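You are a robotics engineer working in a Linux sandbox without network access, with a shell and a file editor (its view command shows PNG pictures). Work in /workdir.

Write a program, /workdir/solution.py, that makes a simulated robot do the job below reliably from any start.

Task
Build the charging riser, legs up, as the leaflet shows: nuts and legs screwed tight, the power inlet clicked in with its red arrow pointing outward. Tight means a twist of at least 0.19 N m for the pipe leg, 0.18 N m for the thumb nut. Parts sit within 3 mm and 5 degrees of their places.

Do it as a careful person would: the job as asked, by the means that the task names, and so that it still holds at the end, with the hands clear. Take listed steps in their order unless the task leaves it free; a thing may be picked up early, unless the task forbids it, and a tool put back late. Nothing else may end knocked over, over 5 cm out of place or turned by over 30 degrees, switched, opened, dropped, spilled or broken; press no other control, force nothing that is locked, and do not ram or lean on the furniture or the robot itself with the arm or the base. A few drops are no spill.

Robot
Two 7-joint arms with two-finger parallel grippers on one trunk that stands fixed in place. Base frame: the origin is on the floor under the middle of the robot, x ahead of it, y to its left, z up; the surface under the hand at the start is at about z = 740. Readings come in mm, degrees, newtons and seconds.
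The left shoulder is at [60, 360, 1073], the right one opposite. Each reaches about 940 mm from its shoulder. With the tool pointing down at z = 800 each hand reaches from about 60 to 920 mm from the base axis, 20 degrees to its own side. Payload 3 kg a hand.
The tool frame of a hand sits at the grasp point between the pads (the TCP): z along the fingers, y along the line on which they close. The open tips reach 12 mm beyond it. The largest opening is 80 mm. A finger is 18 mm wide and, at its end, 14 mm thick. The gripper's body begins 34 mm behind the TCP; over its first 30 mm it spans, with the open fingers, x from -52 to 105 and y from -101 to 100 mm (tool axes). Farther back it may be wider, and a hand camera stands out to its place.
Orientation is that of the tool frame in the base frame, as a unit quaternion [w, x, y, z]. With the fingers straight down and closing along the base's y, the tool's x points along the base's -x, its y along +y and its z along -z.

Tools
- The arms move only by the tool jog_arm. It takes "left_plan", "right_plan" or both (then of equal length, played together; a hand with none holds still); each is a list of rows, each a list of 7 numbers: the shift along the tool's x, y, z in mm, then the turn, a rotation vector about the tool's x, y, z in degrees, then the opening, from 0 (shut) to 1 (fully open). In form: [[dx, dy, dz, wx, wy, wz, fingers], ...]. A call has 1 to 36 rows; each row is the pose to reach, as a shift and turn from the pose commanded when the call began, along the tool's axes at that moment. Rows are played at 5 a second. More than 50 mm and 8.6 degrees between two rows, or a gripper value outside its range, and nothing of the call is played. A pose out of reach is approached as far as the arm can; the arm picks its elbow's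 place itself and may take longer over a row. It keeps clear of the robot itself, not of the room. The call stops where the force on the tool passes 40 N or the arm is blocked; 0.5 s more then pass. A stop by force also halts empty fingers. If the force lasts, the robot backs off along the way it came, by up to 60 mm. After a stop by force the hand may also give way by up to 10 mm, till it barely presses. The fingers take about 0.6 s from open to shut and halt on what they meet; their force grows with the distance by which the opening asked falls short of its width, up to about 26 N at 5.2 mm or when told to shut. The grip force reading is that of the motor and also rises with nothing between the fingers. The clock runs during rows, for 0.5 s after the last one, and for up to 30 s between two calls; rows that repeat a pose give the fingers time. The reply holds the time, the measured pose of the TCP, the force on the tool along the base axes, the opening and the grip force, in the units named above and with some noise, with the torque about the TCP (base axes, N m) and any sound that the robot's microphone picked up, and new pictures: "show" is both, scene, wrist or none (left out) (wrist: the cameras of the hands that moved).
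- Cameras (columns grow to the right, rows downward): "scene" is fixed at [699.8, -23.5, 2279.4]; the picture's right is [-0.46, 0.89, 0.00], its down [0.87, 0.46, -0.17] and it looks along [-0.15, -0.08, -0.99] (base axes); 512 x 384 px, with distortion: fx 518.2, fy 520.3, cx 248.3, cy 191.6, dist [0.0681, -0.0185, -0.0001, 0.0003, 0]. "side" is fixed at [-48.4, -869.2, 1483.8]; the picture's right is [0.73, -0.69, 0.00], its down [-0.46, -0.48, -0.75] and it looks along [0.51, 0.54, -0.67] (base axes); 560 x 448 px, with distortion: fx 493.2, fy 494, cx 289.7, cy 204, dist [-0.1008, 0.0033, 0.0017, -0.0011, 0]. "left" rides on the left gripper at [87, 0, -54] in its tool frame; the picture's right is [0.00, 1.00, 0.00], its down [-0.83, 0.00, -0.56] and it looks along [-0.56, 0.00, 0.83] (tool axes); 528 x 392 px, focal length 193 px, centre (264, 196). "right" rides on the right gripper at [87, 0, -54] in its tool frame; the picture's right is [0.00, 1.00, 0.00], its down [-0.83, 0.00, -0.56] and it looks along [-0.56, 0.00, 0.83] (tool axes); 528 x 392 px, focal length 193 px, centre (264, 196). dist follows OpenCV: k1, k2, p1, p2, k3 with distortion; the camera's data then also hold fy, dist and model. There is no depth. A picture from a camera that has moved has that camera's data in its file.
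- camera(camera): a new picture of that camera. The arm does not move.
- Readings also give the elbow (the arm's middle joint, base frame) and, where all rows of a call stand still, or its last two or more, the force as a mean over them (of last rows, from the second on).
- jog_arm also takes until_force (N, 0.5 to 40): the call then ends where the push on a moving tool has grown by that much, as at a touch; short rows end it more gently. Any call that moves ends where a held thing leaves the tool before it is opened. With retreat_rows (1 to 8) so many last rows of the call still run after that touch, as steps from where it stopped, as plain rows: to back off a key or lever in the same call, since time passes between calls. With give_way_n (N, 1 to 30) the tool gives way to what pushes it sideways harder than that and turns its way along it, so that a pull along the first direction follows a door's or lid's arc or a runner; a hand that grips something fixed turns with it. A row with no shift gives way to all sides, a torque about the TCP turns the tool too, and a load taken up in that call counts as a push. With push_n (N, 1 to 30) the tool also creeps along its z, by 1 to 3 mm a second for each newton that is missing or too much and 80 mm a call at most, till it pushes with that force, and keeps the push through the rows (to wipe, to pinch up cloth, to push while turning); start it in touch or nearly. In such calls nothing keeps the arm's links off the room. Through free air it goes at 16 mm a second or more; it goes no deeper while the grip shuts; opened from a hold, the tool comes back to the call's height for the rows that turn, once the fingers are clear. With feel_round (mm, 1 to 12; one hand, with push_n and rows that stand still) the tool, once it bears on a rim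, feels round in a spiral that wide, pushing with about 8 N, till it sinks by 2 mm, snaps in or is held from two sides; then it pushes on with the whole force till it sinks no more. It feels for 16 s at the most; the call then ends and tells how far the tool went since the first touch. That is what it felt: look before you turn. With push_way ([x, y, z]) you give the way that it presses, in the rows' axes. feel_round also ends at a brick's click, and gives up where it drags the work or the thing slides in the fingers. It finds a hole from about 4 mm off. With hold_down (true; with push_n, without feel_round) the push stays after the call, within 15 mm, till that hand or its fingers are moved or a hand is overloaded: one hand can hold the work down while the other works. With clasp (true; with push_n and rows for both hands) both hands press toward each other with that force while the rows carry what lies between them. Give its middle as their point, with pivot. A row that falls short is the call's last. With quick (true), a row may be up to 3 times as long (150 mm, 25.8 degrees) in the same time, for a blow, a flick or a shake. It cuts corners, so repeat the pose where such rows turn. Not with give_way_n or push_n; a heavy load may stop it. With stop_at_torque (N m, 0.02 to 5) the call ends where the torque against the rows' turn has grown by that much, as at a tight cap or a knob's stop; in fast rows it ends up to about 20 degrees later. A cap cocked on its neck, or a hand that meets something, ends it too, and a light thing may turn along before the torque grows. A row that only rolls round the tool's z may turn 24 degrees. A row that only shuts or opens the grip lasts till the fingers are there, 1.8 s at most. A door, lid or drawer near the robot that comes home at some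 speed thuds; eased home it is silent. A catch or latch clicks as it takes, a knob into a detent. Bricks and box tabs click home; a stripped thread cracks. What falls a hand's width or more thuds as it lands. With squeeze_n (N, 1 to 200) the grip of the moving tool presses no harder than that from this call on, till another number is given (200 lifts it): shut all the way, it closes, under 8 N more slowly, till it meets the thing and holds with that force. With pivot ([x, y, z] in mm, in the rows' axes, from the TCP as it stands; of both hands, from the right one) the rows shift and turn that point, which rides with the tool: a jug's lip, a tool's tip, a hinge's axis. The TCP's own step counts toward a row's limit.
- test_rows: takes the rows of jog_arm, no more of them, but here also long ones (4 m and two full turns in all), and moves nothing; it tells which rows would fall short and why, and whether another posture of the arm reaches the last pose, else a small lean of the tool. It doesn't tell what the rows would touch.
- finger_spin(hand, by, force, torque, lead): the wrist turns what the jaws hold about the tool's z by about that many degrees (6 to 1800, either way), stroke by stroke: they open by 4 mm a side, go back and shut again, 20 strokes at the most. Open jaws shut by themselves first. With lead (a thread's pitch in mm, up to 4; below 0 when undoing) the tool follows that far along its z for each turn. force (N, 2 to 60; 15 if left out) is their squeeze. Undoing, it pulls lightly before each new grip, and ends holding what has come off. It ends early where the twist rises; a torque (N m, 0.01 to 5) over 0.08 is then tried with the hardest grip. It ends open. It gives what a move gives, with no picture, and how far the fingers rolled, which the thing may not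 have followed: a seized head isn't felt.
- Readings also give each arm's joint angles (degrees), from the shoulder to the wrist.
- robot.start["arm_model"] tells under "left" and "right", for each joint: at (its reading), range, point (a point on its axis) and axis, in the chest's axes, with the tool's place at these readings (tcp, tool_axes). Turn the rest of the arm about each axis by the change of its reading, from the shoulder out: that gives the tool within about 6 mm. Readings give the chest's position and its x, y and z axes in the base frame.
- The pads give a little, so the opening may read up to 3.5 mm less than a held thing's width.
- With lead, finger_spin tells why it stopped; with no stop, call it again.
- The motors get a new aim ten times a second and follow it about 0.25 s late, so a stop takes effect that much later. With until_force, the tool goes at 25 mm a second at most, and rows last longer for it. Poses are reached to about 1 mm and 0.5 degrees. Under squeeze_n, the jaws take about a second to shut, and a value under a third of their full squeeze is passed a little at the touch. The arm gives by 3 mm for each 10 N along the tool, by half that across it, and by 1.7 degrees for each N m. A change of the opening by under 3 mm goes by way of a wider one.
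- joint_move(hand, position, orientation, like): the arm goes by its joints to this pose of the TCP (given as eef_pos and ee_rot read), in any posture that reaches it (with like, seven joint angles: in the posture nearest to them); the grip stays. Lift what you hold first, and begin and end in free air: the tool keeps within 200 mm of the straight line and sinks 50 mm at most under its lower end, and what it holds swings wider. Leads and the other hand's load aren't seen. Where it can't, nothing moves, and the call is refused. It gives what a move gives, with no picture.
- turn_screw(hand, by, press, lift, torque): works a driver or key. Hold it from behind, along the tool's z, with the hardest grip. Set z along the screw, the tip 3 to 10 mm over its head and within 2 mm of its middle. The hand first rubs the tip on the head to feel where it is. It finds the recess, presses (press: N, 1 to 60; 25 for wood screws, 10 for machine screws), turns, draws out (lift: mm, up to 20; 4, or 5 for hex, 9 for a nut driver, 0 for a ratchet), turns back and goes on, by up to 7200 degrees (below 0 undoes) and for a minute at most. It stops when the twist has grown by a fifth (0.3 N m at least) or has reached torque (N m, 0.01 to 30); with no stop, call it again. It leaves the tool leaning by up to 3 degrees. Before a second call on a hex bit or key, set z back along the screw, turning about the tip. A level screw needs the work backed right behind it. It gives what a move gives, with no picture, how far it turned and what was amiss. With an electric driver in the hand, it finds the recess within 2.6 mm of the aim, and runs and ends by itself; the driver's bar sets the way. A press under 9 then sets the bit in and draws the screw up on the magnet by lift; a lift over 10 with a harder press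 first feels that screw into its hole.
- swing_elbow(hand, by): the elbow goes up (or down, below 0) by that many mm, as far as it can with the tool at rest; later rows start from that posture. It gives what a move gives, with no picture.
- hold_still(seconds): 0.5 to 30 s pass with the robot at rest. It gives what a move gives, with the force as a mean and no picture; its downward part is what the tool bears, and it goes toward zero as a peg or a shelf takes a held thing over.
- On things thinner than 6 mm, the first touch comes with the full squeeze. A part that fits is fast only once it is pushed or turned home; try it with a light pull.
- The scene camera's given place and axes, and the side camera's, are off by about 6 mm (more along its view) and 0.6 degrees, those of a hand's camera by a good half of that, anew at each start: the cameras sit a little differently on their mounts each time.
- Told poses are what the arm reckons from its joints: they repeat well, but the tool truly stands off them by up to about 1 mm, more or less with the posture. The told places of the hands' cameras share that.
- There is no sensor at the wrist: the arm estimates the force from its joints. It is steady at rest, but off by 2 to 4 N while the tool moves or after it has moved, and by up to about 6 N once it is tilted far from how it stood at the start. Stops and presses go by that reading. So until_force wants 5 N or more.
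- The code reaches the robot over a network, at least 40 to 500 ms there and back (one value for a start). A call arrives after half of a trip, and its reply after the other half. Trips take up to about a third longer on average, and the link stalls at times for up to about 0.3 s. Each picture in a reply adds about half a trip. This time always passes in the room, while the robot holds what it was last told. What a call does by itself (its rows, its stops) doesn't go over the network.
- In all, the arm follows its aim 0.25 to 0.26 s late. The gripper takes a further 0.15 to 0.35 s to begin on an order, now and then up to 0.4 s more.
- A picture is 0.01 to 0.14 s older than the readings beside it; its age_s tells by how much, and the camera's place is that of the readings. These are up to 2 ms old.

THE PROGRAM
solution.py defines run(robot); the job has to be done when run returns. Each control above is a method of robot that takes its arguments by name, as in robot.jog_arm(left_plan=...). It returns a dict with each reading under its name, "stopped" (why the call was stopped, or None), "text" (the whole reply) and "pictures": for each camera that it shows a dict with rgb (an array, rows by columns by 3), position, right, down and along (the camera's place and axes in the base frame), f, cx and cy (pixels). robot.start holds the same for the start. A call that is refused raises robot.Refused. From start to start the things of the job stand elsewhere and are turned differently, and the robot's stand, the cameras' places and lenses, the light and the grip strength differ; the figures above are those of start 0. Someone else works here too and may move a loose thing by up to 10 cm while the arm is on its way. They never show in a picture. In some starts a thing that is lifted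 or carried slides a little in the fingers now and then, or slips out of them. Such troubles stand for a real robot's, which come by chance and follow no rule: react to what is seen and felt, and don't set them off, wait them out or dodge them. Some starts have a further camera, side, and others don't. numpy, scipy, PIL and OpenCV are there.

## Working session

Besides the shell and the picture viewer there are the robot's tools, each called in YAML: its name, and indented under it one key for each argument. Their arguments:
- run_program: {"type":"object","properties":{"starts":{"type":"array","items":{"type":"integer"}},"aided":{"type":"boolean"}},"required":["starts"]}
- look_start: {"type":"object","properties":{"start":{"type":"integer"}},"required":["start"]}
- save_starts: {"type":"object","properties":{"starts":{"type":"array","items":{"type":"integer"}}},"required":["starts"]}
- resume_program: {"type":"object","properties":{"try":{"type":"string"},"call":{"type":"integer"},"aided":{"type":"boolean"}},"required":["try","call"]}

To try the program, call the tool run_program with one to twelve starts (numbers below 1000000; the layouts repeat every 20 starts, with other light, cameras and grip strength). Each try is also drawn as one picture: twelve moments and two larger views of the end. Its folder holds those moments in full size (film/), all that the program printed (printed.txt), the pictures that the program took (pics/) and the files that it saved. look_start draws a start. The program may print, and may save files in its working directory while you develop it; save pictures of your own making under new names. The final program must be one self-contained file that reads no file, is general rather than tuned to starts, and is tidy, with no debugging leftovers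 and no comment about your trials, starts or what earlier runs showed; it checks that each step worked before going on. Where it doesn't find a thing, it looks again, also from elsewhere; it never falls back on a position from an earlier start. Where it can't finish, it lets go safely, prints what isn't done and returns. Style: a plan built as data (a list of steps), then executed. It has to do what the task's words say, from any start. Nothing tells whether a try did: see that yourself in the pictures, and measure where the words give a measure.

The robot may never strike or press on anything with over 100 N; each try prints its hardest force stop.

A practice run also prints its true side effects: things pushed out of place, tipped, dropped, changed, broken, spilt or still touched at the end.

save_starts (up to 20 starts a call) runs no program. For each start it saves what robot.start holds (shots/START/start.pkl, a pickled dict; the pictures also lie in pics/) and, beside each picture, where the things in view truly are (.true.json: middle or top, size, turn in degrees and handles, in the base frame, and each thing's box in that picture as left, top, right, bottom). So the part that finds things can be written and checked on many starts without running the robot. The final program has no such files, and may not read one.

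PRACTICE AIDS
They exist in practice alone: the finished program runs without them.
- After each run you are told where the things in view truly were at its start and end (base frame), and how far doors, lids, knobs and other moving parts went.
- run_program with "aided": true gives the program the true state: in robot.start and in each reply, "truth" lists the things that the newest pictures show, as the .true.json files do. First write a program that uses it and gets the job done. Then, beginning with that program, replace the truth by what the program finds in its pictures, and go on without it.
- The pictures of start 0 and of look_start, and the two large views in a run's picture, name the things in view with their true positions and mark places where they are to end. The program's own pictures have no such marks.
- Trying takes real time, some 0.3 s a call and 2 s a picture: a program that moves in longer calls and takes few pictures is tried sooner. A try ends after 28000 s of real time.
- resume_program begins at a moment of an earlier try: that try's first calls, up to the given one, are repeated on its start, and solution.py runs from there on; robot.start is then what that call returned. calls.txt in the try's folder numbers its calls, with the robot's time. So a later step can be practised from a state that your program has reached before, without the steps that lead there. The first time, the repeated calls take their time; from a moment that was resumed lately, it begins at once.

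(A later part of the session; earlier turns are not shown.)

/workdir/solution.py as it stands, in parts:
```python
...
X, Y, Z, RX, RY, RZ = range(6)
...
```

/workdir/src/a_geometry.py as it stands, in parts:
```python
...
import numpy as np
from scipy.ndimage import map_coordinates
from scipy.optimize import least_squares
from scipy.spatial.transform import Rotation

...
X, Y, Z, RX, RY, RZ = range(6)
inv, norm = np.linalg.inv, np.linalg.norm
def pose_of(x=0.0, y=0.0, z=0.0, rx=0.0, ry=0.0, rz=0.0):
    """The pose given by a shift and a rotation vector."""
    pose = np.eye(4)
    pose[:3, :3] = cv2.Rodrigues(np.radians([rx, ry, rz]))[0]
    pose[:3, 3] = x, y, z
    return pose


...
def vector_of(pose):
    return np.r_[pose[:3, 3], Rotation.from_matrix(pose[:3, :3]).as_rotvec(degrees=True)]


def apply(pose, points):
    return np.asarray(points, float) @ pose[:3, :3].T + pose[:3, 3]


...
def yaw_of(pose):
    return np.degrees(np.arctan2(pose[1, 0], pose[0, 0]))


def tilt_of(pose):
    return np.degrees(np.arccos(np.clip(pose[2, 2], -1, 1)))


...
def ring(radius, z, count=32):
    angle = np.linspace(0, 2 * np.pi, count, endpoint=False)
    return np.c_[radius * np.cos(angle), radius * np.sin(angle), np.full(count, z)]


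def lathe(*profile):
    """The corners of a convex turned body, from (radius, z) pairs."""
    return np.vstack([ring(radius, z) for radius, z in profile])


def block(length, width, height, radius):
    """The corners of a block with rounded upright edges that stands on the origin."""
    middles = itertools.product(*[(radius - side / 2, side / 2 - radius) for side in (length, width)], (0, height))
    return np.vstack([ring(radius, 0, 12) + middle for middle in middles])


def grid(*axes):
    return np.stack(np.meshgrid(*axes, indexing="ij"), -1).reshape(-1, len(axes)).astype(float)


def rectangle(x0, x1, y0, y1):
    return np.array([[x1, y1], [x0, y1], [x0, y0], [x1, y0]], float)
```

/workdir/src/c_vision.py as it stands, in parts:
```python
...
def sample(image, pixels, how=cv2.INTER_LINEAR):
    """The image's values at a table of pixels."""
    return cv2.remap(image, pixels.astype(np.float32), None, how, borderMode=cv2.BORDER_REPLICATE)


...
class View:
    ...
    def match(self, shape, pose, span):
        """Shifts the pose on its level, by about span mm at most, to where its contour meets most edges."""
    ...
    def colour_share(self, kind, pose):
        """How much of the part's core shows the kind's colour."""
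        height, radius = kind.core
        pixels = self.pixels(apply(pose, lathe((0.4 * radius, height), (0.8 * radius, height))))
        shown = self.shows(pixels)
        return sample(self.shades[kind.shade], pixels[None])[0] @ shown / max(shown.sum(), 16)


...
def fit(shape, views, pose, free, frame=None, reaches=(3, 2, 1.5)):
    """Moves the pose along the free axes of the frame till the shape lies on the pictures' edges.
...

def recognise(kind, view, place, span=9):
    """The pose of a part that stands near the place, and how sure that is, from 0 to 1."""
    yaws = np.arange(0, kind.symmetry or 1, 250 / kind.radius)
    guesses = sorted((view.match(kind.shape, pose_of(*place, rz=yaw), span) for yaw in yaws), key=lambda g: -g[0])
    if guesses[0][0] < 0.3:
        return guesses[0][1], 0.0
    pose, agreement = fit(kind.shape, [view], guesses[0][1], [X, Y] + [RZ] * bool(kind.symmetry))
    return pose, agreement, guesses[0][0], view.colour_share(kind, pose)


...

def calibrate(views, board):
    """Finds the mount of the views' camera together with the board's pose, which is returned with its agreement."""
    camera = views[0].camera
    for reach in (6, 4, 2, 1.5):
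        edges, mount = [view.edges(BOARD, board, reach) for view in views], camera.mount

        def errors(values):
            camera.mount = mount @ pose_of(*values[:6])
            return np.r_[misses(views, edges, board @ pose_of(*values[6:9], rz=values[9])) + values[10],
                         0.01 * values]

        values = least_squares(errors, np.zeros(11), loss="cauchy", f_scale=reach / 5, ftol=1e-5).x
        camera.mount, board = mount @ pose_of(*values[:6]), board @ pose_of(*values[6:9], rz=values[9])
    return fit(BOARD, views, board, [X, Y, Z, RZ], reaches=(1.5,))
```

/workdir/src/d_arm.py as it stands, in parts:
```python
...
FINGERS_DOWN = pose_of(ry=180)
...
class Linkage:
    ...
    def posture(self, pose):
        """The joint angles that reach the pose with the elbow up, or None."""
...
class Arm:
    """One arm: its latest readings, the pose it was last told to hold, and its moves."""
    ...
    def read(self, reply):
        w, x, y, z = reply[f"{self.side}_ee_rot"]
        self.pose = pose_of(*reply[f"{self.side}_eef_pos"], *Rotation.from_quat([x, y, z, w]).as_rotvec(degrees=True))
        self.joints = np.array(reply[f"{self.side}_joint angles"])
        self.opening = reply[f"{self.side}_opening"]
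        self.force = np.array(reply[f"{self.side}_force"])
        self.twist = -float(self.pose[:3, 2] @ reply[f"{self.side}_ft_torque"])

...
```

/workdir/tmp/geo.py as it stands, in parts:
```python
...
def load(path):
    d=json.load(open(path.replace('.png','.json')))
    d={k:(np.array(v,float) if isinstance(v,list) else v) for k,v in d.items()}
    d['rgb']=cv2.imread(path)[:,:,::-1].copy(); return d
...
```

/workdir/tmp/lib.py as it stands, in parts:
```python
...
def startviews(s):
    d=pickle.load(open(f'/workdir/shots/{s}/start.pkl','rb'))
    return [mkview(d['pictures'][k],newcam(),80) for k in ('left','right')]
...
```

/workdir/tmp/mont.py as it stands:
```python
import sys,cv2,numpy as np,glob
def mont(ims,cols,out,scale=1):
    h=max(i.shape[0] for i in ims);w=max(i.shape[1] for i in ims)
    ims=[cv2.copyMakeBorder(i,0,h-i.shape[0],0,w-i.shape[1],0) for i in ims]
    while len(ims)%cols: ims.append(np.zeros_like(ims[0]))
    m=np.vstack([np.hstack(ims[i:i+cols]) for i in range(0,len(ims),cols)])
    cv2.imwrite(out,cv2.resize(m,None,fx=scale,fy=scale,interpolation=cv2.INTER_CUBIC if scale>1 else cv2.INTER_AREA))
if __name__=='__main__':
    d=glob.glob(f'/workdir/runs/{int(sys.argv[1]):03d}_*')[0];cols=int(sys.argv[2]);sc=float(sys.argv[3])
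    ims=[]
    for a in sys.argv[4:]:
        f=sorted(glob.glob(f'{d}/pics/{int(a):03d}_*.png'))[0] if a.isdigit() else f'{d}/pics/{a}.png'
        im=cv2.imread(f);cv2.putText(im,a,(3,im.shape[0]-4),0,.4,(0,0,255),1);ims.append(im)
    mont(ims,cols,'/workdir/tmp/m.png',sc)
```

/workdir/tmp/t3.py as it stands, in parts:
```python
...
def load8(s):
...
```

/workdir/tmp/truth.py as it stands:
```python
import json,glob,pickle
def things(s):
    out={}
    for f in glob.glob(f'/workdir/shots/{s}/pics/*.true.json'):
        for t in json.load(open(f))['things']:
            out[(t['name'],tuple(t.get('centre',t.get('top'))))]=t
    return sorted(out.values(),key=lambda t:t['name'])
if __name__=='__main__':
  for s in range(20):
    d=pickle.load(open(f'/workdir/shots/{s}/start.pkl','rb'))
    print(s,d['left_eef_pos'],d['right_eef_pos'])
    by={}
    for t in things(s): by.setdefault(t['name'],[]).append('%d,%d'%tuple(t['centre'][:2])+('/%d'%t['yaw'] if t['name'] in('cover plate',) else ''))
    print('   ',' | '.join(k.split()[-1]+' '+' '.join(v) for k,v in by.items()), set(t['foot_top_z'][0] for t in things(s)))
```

View /workdir/tmp/m.png

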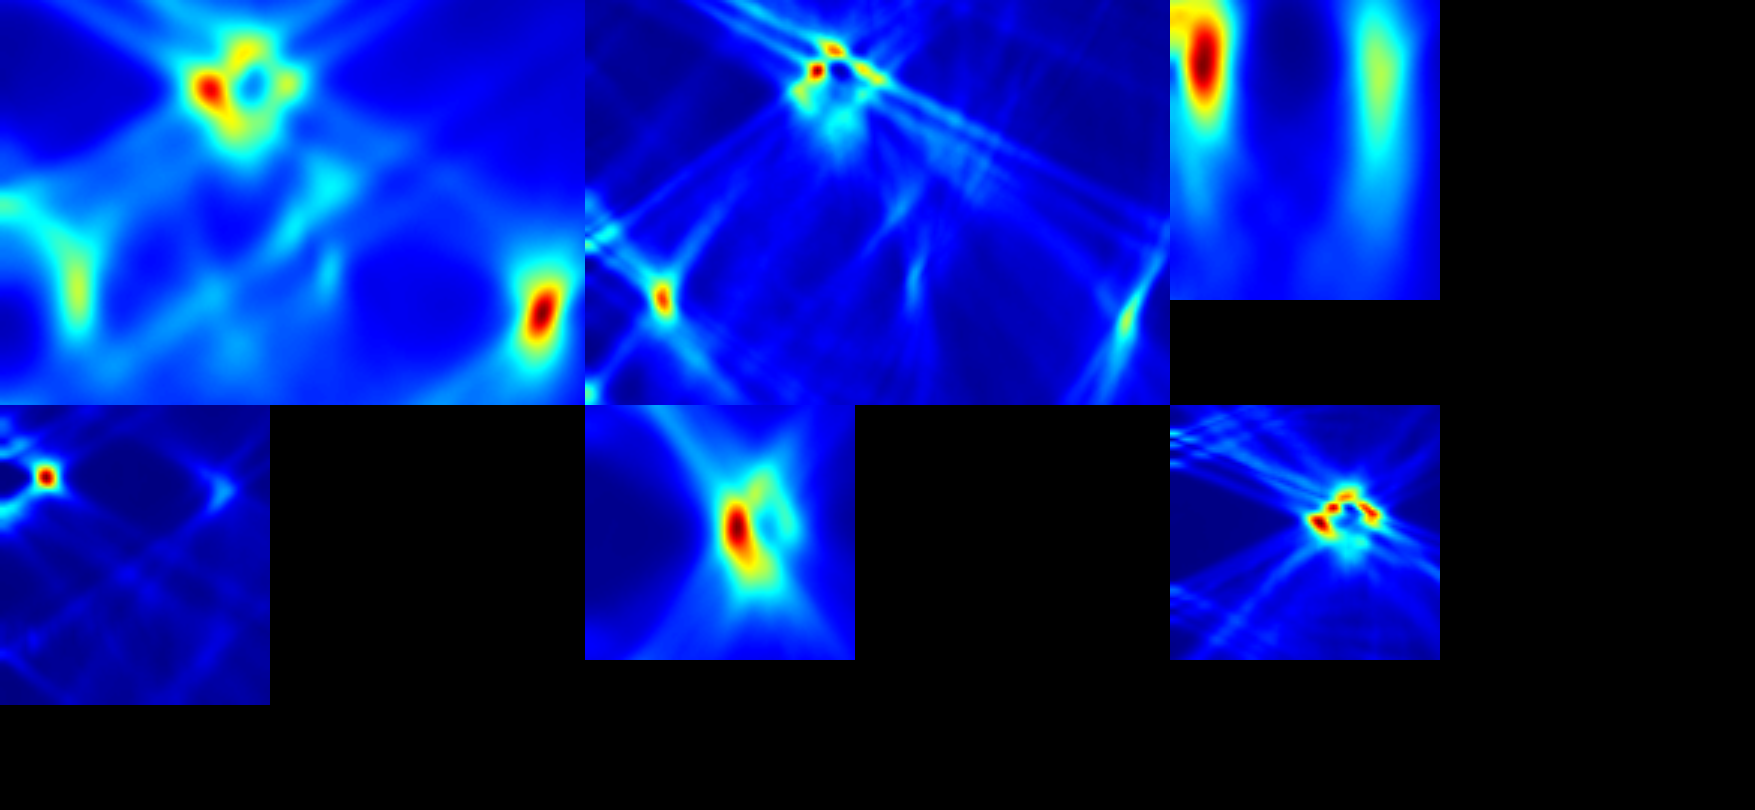

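```bash
cd /workdir/tmp && python - <<'E'
from lib import *
exec(open('../src/d_arm.py').read())
d=pickle.load(open('../shots/0/start.pkl','rb'))
print(d['arm_model']['right']['range'],d['arm_model']['left']['range'])
class R: start=d
A=Arm(R,'right')
for r in (250,280,320,400,780,800,820):
    print(r,*[A.linkage.posture(pose_of(60+r,-360,z)@FINGERS_DOWN) for z in (754,870,1000)])
t=time.time()
for i in range(20): A.linkage.posture(pose_of(600,-200,800)@FINGERS_DOWN)
print((time.time()-t)/20, A.linkage.points, A.linkage.tool[:3,3])
E
grep -n "" ../runs/004_start0/printed.txt | sed -n 1,16p | cut -c1-220
```

```text
[[-164.0, 164.0], [-99.0, 99.0], [-164.0, 164.0], [6.0, 174.0], [-164.0, 164.0], [-33.0, 179.0], [-209.0, 119.0]] [[-164.0, 164.0], [-99.0, 99.0], [-164.0, 164.0], [6.0, 174.0], [-164.0, 164.0], [-33.0, 179.0], [-209.0, 119.0]]
250 [  0.04  16.11  -0.   176.75  -0.   -12.86   0.07] [  0.04 -27.64  -0.   182.93   0.    24.71   0.06] [  0.04 -55.58  -0.   174.43  -0.    61.16   0.06]
280 [  0.03  16.36  -0.   172.29  -0.    -8.65   0.06] [  0.03 -20.9   -0.   177.72   0.    23.17   0.06] [  0.03 -46.81  -0.   170.23  -0.    56.57   0.06]
320 [  0.02  17.67  -0.   166.12  -0.    -3.8    0.05] [  0.03 -13.28  -0.   170.61   0.    22.66   0.05] [  0.03 -36.7   -0.   164.27  -0.    52.42   0.05]
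400 [  0.01  21.85  -0.   152.82  -0.     5.33   0.04] [  0.01  -1.19  -0.   156.4   -0.    24.79   0.04] [  0.01 -20.09  -0.   151.36  -0.    48.73   0.04]
780 [-0.01 70.3   0.   52.85 -0.01 56.85  0.02] [-0.01 57.62  0.   58.59 -0.01 63.79  0.02] [-0.01 51.66  0.   50.08 -0.01 78.25  0.02]
800 None None None
820 None None None
0.0007526874542236328 [[  60.04 -360.28 1073.1 ]
 [  60.04 -360.28 1073.1 ]
 [  16.04 -350.89 1385.9 ]
 [  96.15 -366.96 1397.6 ]
 [ 442.57 -436.62 1226.2 ]
 [ 442.57 -436.62 1226.2 ]
 [ 528.88 -454.09 1119.3 ]] [ 528.98 -454.09 1019.3 ]
1:0.4084043502807617 {'stopped': None, 'text': 'every row is in reach', 'every row is in reach': '', 'pictures': {}}
2:0.8094954490661621 {'stopped': None, 'text': 'right hand would fall short: row 1 (row 1: the arm is stretched; short by 176.0 mm and 0.0 degrees; no clear posture reaches the last pose from here)', 'right hand would fa
3:0.6945438385009766 {'stopped': None, 'text': 'right hand would fall short: row 2 (row 2: joint 2, 4 at its end (1 is at the shoulder); short by 197.0 mm and 0.0 degrees; another posture of the arm reaches the last pose
4:0.6247463226318359 {'stopped': None, 'text': 'every row is in reach', 'every row is in reach': '', 'pictures': {}}
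5: left t 4.0 p [ 450.3  399.9 1050.5] err [ 0.3 -0.1  0.5] [-0.23 -0.   -0.11] F [-0.4, -1.5, 1.2] T [-0.02, -0.13, -0.02] o 80.0 0.1 j  
6: right t 8.8 p [ 330.9 -377.8  860.7] err [-0.6  0.2  0.7] [-0.3   0.12  0.31] F [0.1, 0.5, 0.4] T [-0.22, -0.03, 0.12] o 69.8 0.1 j  
7: right t 10.4 p [ 332.2 -378.   803.5] err [ 0.2 -0.2  0.4] [-0.2   0.16  0.16] F [0.6, -0.1, -0.2] T [-0.09, 0.17, 0.12] o 69.8 0.0 j  
8: right t 12.7 p [ 331.5 -378.   758.7] err [-0.5 -0.2  0.6] [-0.3   0.12  0.16] F [1.2, 0.7, 0.3] T [-0.13, 0.23, 0.02] o 69.8 0.1 j  
9: fix right t 13.7 p [ 332.5 -377.4  757.8] err [0.  0.2 0.3] [-0.2   0.16  0.16] F [0.6, 1.3, 0.2] T [-0.15, 0.07, 0.06] o 69.8 0.1 j  
10:    left [ 0.5  0.4 -0.3]
11:grip coil right t 15.9 p [ 332.5 -377.4  757.7] err [0.  0.2 0.2] [-0.2   0.16  0.16] F [0.4, 1.1, 0.2] T [-0.16, 0.03, 0.06] o 49.1 26.3 j [ -91  -44  118  164  100   39 -116] 
12: right t 18.8 p [ 332.4 -377.5  859.8] err [-0.1  0.1 -0.2] [0.   0.   0.01] F [1.7, 1.9, -0.8] T [-0.31, 0.18, 0.05] o 0.0 18.5 j  ['stopped in row 3 (right hand): the held thing left the tool; the commanded pose is 
13: right t 21.4 p [529.2 -99.  861.4] err [-0.4   0.6   0.75] [0.01 0.16 0.32] F [0.0, 1.4, 0.6] T [-0.36, 0.06, 0.02] o 0.0 18.8 j  
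14: right t 22.9 p [530.4 -99.8 797. ] err [ 0.3  -0.4   0.85] [0.25 0.07 0.09] F [0.0, -0.1, -0.3] T [-0.13, 0.1, 0.0] o 0.0 18.8 j  
15: fix right t 23.9 p [529.9 -98.7 795.9] err [0.1 0.3 0.6] [ 0.16 -0.01  0.09] F [0.8, 0.3, 0.0] T [-0.11, 0.22, 0.06] o 0.0 19.0 j  
16:    left [-0.2   0.7  -0.25]
```

```bash
cd /workdir && cat > src/b_kit.py <<'E'


# ---------------------------------------------------------------- the kit

@dataclass(eq=False)
class Shape:
    """What a camera sees of a thing: the outlines of convex solids, and closed curves on its top."""
    solids: list
    marks: list
    bright_inside: bool = False


@dataclass(eq=False)
class Kind:
    """A kind of part. Its frame sits in the middle of its underside."""
    name: str
    shape: Shape
    shade: str          # its colour beside the table's
    core: tuple         # height and radius of a level disc that shows this colour
    symmetry: int       # the turn after which it is the same again, 0 if it is round
    grip: float         # height of the grasp point
    waist: float = 0    # diameter there, if it is round

    def __post_init__(self):
        self.corners = np.vstack(self.shape.solids)
        self.radius, self.height = norm(self.corners[:, :2], axis=1).max(), self.corners[:, 2].max()
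        self.skin = np.vstack([skin(solid, 6) for solid in self.shape.solids])


def level(corners, z=0.0):
    return np.c_[corners, np.full(len(corners), z)]


BOARD_HEIGHT, RACK_HEIGHT, BATTEN_HEIGHT = 30, 20, 12
POCKET = np.array([(46.05, -13.6), (26, -13.6), (26, -26), (-26, -26), (-26, -13.6), (-46.05, -13.6)])
BOARD = Shape([], [level(rectangle(-97, 97, -210, 210)), level(rectangle(-91.2, -65.7, -17.9, 17.9)[::-1]),
                   *[level(np.r_[POCKET, -POCKET] + (0, y)) for y in (-33, 33)]], bright_inside=True)
SMALL_STUDS = [(0, -82), (0, 82)]
BIG_STUDS = [(52, -160), (-52, -160), (52, 160), (-52, 160)]
BOARD_SOLIDS = [grid((-97, 97), (-210, 210), (-BOARD_HEIGHT, 0)),
                *[lathe((3, 0), (3, 17)) + (*stud, 0) for stud in SMALL_STUDS],
                *[lathe((5, 0), (5, 25)) + (*stud, 0) for stud in BIG_STUDS]]
RACK_OUTLINE = [rectangle(-160, 160, -55, 55)]
RACK_SOLIDS = [grid((-160, 160), (-55, 55), (-RACK_HEIGHT, 0))]
LEAFLET_OUTLINE = [rectangle(0, 150, -212, 212)]
LEAFLET_SOLIDS = [grid((0.577 * z, 300 - 0.577 * z), (-212, 212), (z, z + 10)) for z in range(0, 260, 10)]
BATTEN_SOLIDS = [grid((-47, 47), (y - 7, y + 7), (-BATTEN_HEIGHT, 0)) for y in (-50, 50)]

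COIL = Kind("coil unit", Shape([np.r_[block(48, 48, 15, 3), block(49.8, 49.8, 13, 4) + (0, 0, 1)]], []),
            "dark", (10, 23), symmetry=90, grip=17.5)
FOAM = Kind("foam pad", Shape([np.r_[block(48, 48, 9, 1), block(49, 49, 8, 1) + (0, 0, 0.5)]], []),
            "blue", (6, 21), symmetry=90, grip=14.5)
INLET = Kind("power inlet", Shape([block(24, 34, 27, 1)], [level([(-6.5, 0), (5, -6), (5, 6)], 27)]),
             "white", (15, 12), symmetry=360, grip=28.5)
PLATE = Kind("cover plate", Shape([block(54, 200, 5, 1)], [ring(3.8, 5) + (*stud, 0) for stud in SMALL_STUDS]),
             "white", (5, 26), symmetry=180, grip=11)
NUT = Kind("thumb nut", Shape([lathe((14, 0.5), (14.3, 11.3), (13.5, 12))], [ring(3, 12), ring(14.1, 11.5)]),
           "gold", (10, 13), symmetry=0, grip=14.5, waist=27.5)
FLANGE = Kind("flange", Shape([lathe((30, 0), (36, 2.7)), lathe((19, 8), (19, 18.5), (17.5, 20))], [ring(15.2, 19.2)]),
              "gold", (4, 33), symmetry=0, grip=21, waist=38)
LEG = Kind("pipe leg", Shape([lathe((13.35, 0), (13.35, 114.3), (12.7, 115))], [ring(10.3, 114.2)]),
           "bore", (114, 9), symmetry=0, grip=101, waist=26.7)
GLIDE = Kind("foot glide", Shape([lathe((8.5, 0), (9.7, 3), (9.7, 14)), lathe((14.75, 14), (14.75, 24.5), (8, 27.5))], []),
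             "dark", (17, 13), symmetry=0, grip=26, waist=29.5)


@dataclass
class Step:
    """One part and how it goes into its seat. Heights count from the seat."""
    kind: Kind
    seat: tuple             # in the board's frame, whose x points away from the inlet's edge
    entry: float            # the height below which the part has to be in line
    rest: float = 0         # the height down to which it slides freely
    push: float = 0         # the force that takes it home from there, in N
    pitch: float = 0        # or the pitch of the thread that does
    slots: bool = False     # the fingers have to go into the board's slots


PLAN = [
    *[Step(COIL, (0, y, -23), entry=23, slots=True) for y in (-33, 33)],
    *[Step(FOAM, (0, y, -8), entry=8, slots=True) for y in (-33, 33)],
    Step(INLET, (-78.45, 0, -13.2), entry=13.2, rest=4, push=18),
    Step(PLATE, (0, 0, 0.5), entry=16.5),
    *[Step(NUT, (*stud, 5), entry=12, rest=9.3, pitch=1.5) for stud in SMALL_STUDS],
    *[Step(FLANGE, (*stud, 0), entry=25) for stud in BIG_STUDS],
    *[Step(LEG, (*stud, 5.5), entry=19.5, rest=5, pitch=1.5) for stud in BIG_STUDS],
    *[Step(GLIDE, (*stud, 106.5), entry=14, rest=12.5, push=20) for stud in BIG_STUDS],
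]
E
python - <<'E'
s=open('/workdir/src/a_geometry.py').read()
s=s.replace('from scipy.ndimage import map_coordinates\n','').replace('from scipy.spatial.transform','from scipy.spatial import ConvexHull\nfrom scipy.spatial.transform')
s+='''

def skin(solid, spacing):
    """Points all over the surface of a convex solid."""
    points = []
    for first, second, third in solid[ConvexHull(solid).simplices]:
        parts = grid(*[np.linspace(0, 1, int(2 * norm(end - first) / spacing) + 2) for end in (second, third)])
        points.append(first + parts[parts.sum(1) < 1.001] @ [second - first, third - first])
    points = np.vstack([solid, *points])
    return points[np.unique((points / spacing).round(), axis=0, return_index=True)[1]]
'''
open('/workdir/src/a_geometry.py','w').write(s)
s=open('/workdir/src/c_vision.py').read()
a=s.index('def recognise(');b=s.index('def calibrate(')
s=s[:a]+'''def recognise(kind, view, guesses, span=9):
    """The pose of a part near the best of the guessed poses, and how sure that is, from 0 to 1."""
    score, pose = max((view.match(kind.shape, guess, span) for guess in guesses), key=lambda match: match[0])
    if score < 0.3:
        return pose, 0.0
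    pose, agreement = fit(kind.shape, [view], pose, [X, Y] + [RZ] * bool(kind.symmetry))
    return pose, score * agreement * min(1, 1.3 * view.colour_share(kind, pose))


def spot(loops, views, middle, span, turns):
    """Finds a large bright outline roughly, within span mm of the pose `middle` and on its level."""
    pitch = 3.0
    half = int(norm(np.vstack(loops), axis=1).max() / pitch) + 4
    steps = np.arange(-span // pitch - half, span // pitch + half) * pitch
    plane = grid(steps, steps, [0]).reshape(len(steps), len(steps), 3)
    slopes, seen, best = 0, 0.5, (-1, None)
    for view in views:
        pixels = view.pixels(apply(middle, plane))
        slope = np.dstack(np.gradient(cv2.GaussianBlur(sample(view.lab[..., 0], pixels), (0, 0), 1.2)))
        clear = sample(view.clear, pixels)[..., None]
        slopes, seen = slopes + slope * clear / (norm(slope, axis=2, keepdims=True) + 1.5), seen + clear
    for turn in turns:
        mask = np.zeros((2 * half + 1, 2 * half + 1), np.float32)
        corners = [loop[:, :2] @ pose_of(rz=turn)[1::-1, :2].T / pitch + half for loop in loops]
        cv2.fillPoly(mask, [loop.round().astype(np.int32) for loop in corners], 1)
        template = np.dstack(np.gradient(cv2.GaussianBlur(mask, (0, 0), 1.2)))
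        scores = cv2.matchTemplate(slopes / seen, template / norm(template, axis=2).sum(), cv2.TM_CCORR)
        _, score, _, (column, row) = cv2.minMaxLoc(scores)
        if score > best[0]:
            best = score, middle @ pose_of(*plane[row + half, column + half], rz=turn)
    return best[::-1]


'''+s[b:]
open('/workdir/src/c_vision.py','w').write(s)
E
cd tmp && sed -i "s/_,B0=spot_board(\(.*\),740)/B0,_=spot(BOARD.marks,\1,pose_of(550,0,770),350,range(-90,90,3))/" t3.py && cat > t7.py <<'E'
from t3 import *
from truth import things
for s in range(20):
    vs=startviews(s);t=time.time();b,sc=spot(BOARD.marks,vs,pose_of(550,0,770),350,range(-90,90,3))
    pl=[x for x in things(s) if x['name']=='cover plate'][0]['centre']
    print(s,'%.2f'%sc,(vector_of(b)[[0,1,5]]-[pl[0]+16,pl[1]+303,-6]).round(),end='; ')
print(time.time()-t)
for s in S:
    o=load8(s);V=o['left'][1]+o['right'][1];B=o['left'][0];t=time.time();print(s,end=' ')
    for loops,mid,span,turns in ((RACK_OUTLINE,pose_of(z=-10),500,range(-90,90,3)),(LEAFLET_OUTLINE,pose_of(230,0,-30),110,range(-30,31,2)),([rectangle(-27,27,-100,100)],pose_of(z=-13),500,range(-90,90,3))):
        p,sc=spot(loops,V,B@mid,span,turns);print(vector_of(inv(B)@p)[[0,1,5]],'%.2f'%sc,end=' ')
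    print('%.1f'%(time.time()-t))
E
python t7.py
```

```text
0 0.55 [ 0. -3. -0.]; 1 0.57 [ 0.  1. -0.]; 2 0.27 [-6.  3. -0.]; 3 0.54 [ 0.  4. -0.]; 4 0.49 [ 4.  2. -0.]; 5 0.57 [-2.  2. -0.]; 6 0.33 [ 6. -1. -0.]; 7 0.56 [ 0.  3. -0.]; 8 0.58 [ 1. -3. -0.]; 9 0.54 [ 0. -3. -0.]; 10 0.56 [-4. -3. -0.]; 11 0.55 [ 3.  0. -0.]; 12 0.49 [ 1. -1. -0.]; 13 0.54 [-1.  2. -0.]; 14 0.56 [-2.  5. -0.]; 15 0.48 [-3.  2. -0.]; 16 0.58 [ 3. -1. -0.]; 17 0.60 [-1.  6. -0.]; 18 0.58 [-2. -2. -0.]; 19 0.61 [ 2.  0. -0.]; 0.4051375389099121Traceback (most recent call last):
  File "/workdir/tmp/t7.py", line 9, in <module>
    o=load8(s);V=o['left'][1]+o['right'][1];B=o['left'][0];t=time.time();print(s,end=' ')
  File "/workdir/tmp/t3.py", line 10, in load8
    pts=grid(np.arange(-170,171,10),np.arange(-290,291,10),[-30]);pts=apply(B,pts[(abs(pts[:,:2])>BOARD_SIZE+25).any(1)])
                                                                                                  ^^^^^^^^^^
NameError: name 'BOARD_SIZE' is not defined. Did you mean: 'BOARD_SOLIDS'?
```

```bash
cd /workdir/tmp && sed -i 's/BOARD_SIZE+25/(122,235)/' t3.py && python t7.py | tail -8
```

```text
22 [-21. 366.   0.] 0.56 [206.  -9.  -2.] 0.32 [  12. -303.  -90.] 0.67 1.2
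24 [-21. 366.  -0.] 0.57 [212.  84.  -6.] 0.29 [  15. -303.  -90.] 0.68 1.2
27 [-21. 366.  -0.] 0.54 [206.   9.  -8.] 0.30 [  15. -303.  -90.] 0.66 1.2
30 [-24. 366.  -0.] 0.55 [197.   3. -10.] 0.29 [  15. -303.  -90.] 0.66 1.2
34 [-21. 366.   0.] 0.56 [218.  -9.  -6.] 0.34 [  15. -303.  -90.] 0.68 1.2
35 [-21. 366.   0.] 0.58 [218. -33.  -6.] 0.33 [  15. -303.  -90.] 0.67 1.2
37 [-21. 369.   0.] 0.56 [227. -42.  -4.] 0.34 [  15. -303.  -90.] 0.67 1.2
39 [-24. 366.   0.] 0.57 [203.  90.  -4.] 0.33 [  18. -303.  -90.] 0.67 1.2
```

```bash
cd /workdir/tmp && cat > t8.py <<'E'
from t3 import *
ims=[]
SHEET=Shape([],[level(rectangle(0,297,-210,210))],True)
for s in S:
    o=load8(s);V=o['left'][1]+o['right'][1];B=o['left'][0]
    xs,ys=np.arange(100,480,1.5),np.arange(-330,330,1.5);P=apply(B,grid(xs,ys,[-30]).reshape(len(xs),len(ys),3));a=0;n=1e-3
    for v in V:
        px=v.pixels(P);c=sample(v.clear,px)[...,None];a=a+sample(v.rgb,px)*c;n=n+c
    ims.append(np.ascontiguousarray((a/n).astype(np.uint8)[:,:,::-1]));print(s,end=' ')
    for d in (9,30):
        p,sc=spot([rectangle(0,d,-210,210)],V,B@pose_of(230,0,-29),110,range(-30,31,1));print(vector_of(inv(B)@p)[[0,1,5]],'%.2f'%sc,end=' ')
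    q,a=fit(SHEET,V,B@pose_of(190,-14,-29,rz=-4)@pose_of(ry=-60),[X,Y,RZ,RY],reaches=(8,5,3,2));q=inv(B)@q;print(q[:3,3],yaw_of(q).round(1),tilt_of(q).round(1),a.round(2))
mont(ims,4,'m.png')
E
python t8.py
```

```text
22 [209.  -9.  -2.] 0.36 [203.  -9.  -2.] 0.40 [203.54  -8.51 -29.59] -1.7 60.3 0.58
24 [212.  78.  -6.] 0.36 [209.  81.  -6.] 0.41 [197.56 -11.29 -28.9 ] -7.2 64.4 0.47
27 [209.  12.  -7.] 0.40 [203.   6.  -7.] 0.45 [200.82  -0.72 -29.67] -7.4 62.1 0.73
30 [200.   0.  -9.] 0.37 [197.   0.  -9.] 0.42 [195.09  -0.17 -29.13] -9.0 60.8 0.91
34 [221. -12.  -6.] 0.38 [218.  -9.  -6.] 0.46 [217.81  -8.55 -29.74] -6.4 64.4 0.76
35 [221. -33.  -6.] 0.37 [218. -33.  -7.] 0.43 [214.87 -23.81 -28.56] -6.4 62.0 0.17
37 [230. -42.  -3.] 0.37 [224. -42.  -3.] 0.45 [184.07 -11.96 -29.01] -4.5 59.6 0.14
39 [206.  90.  -5.] 0.37 [200.  90.  -5.] 0.44 [190.03 -21.92 -29.02] -4.3 61.1 0.42
```

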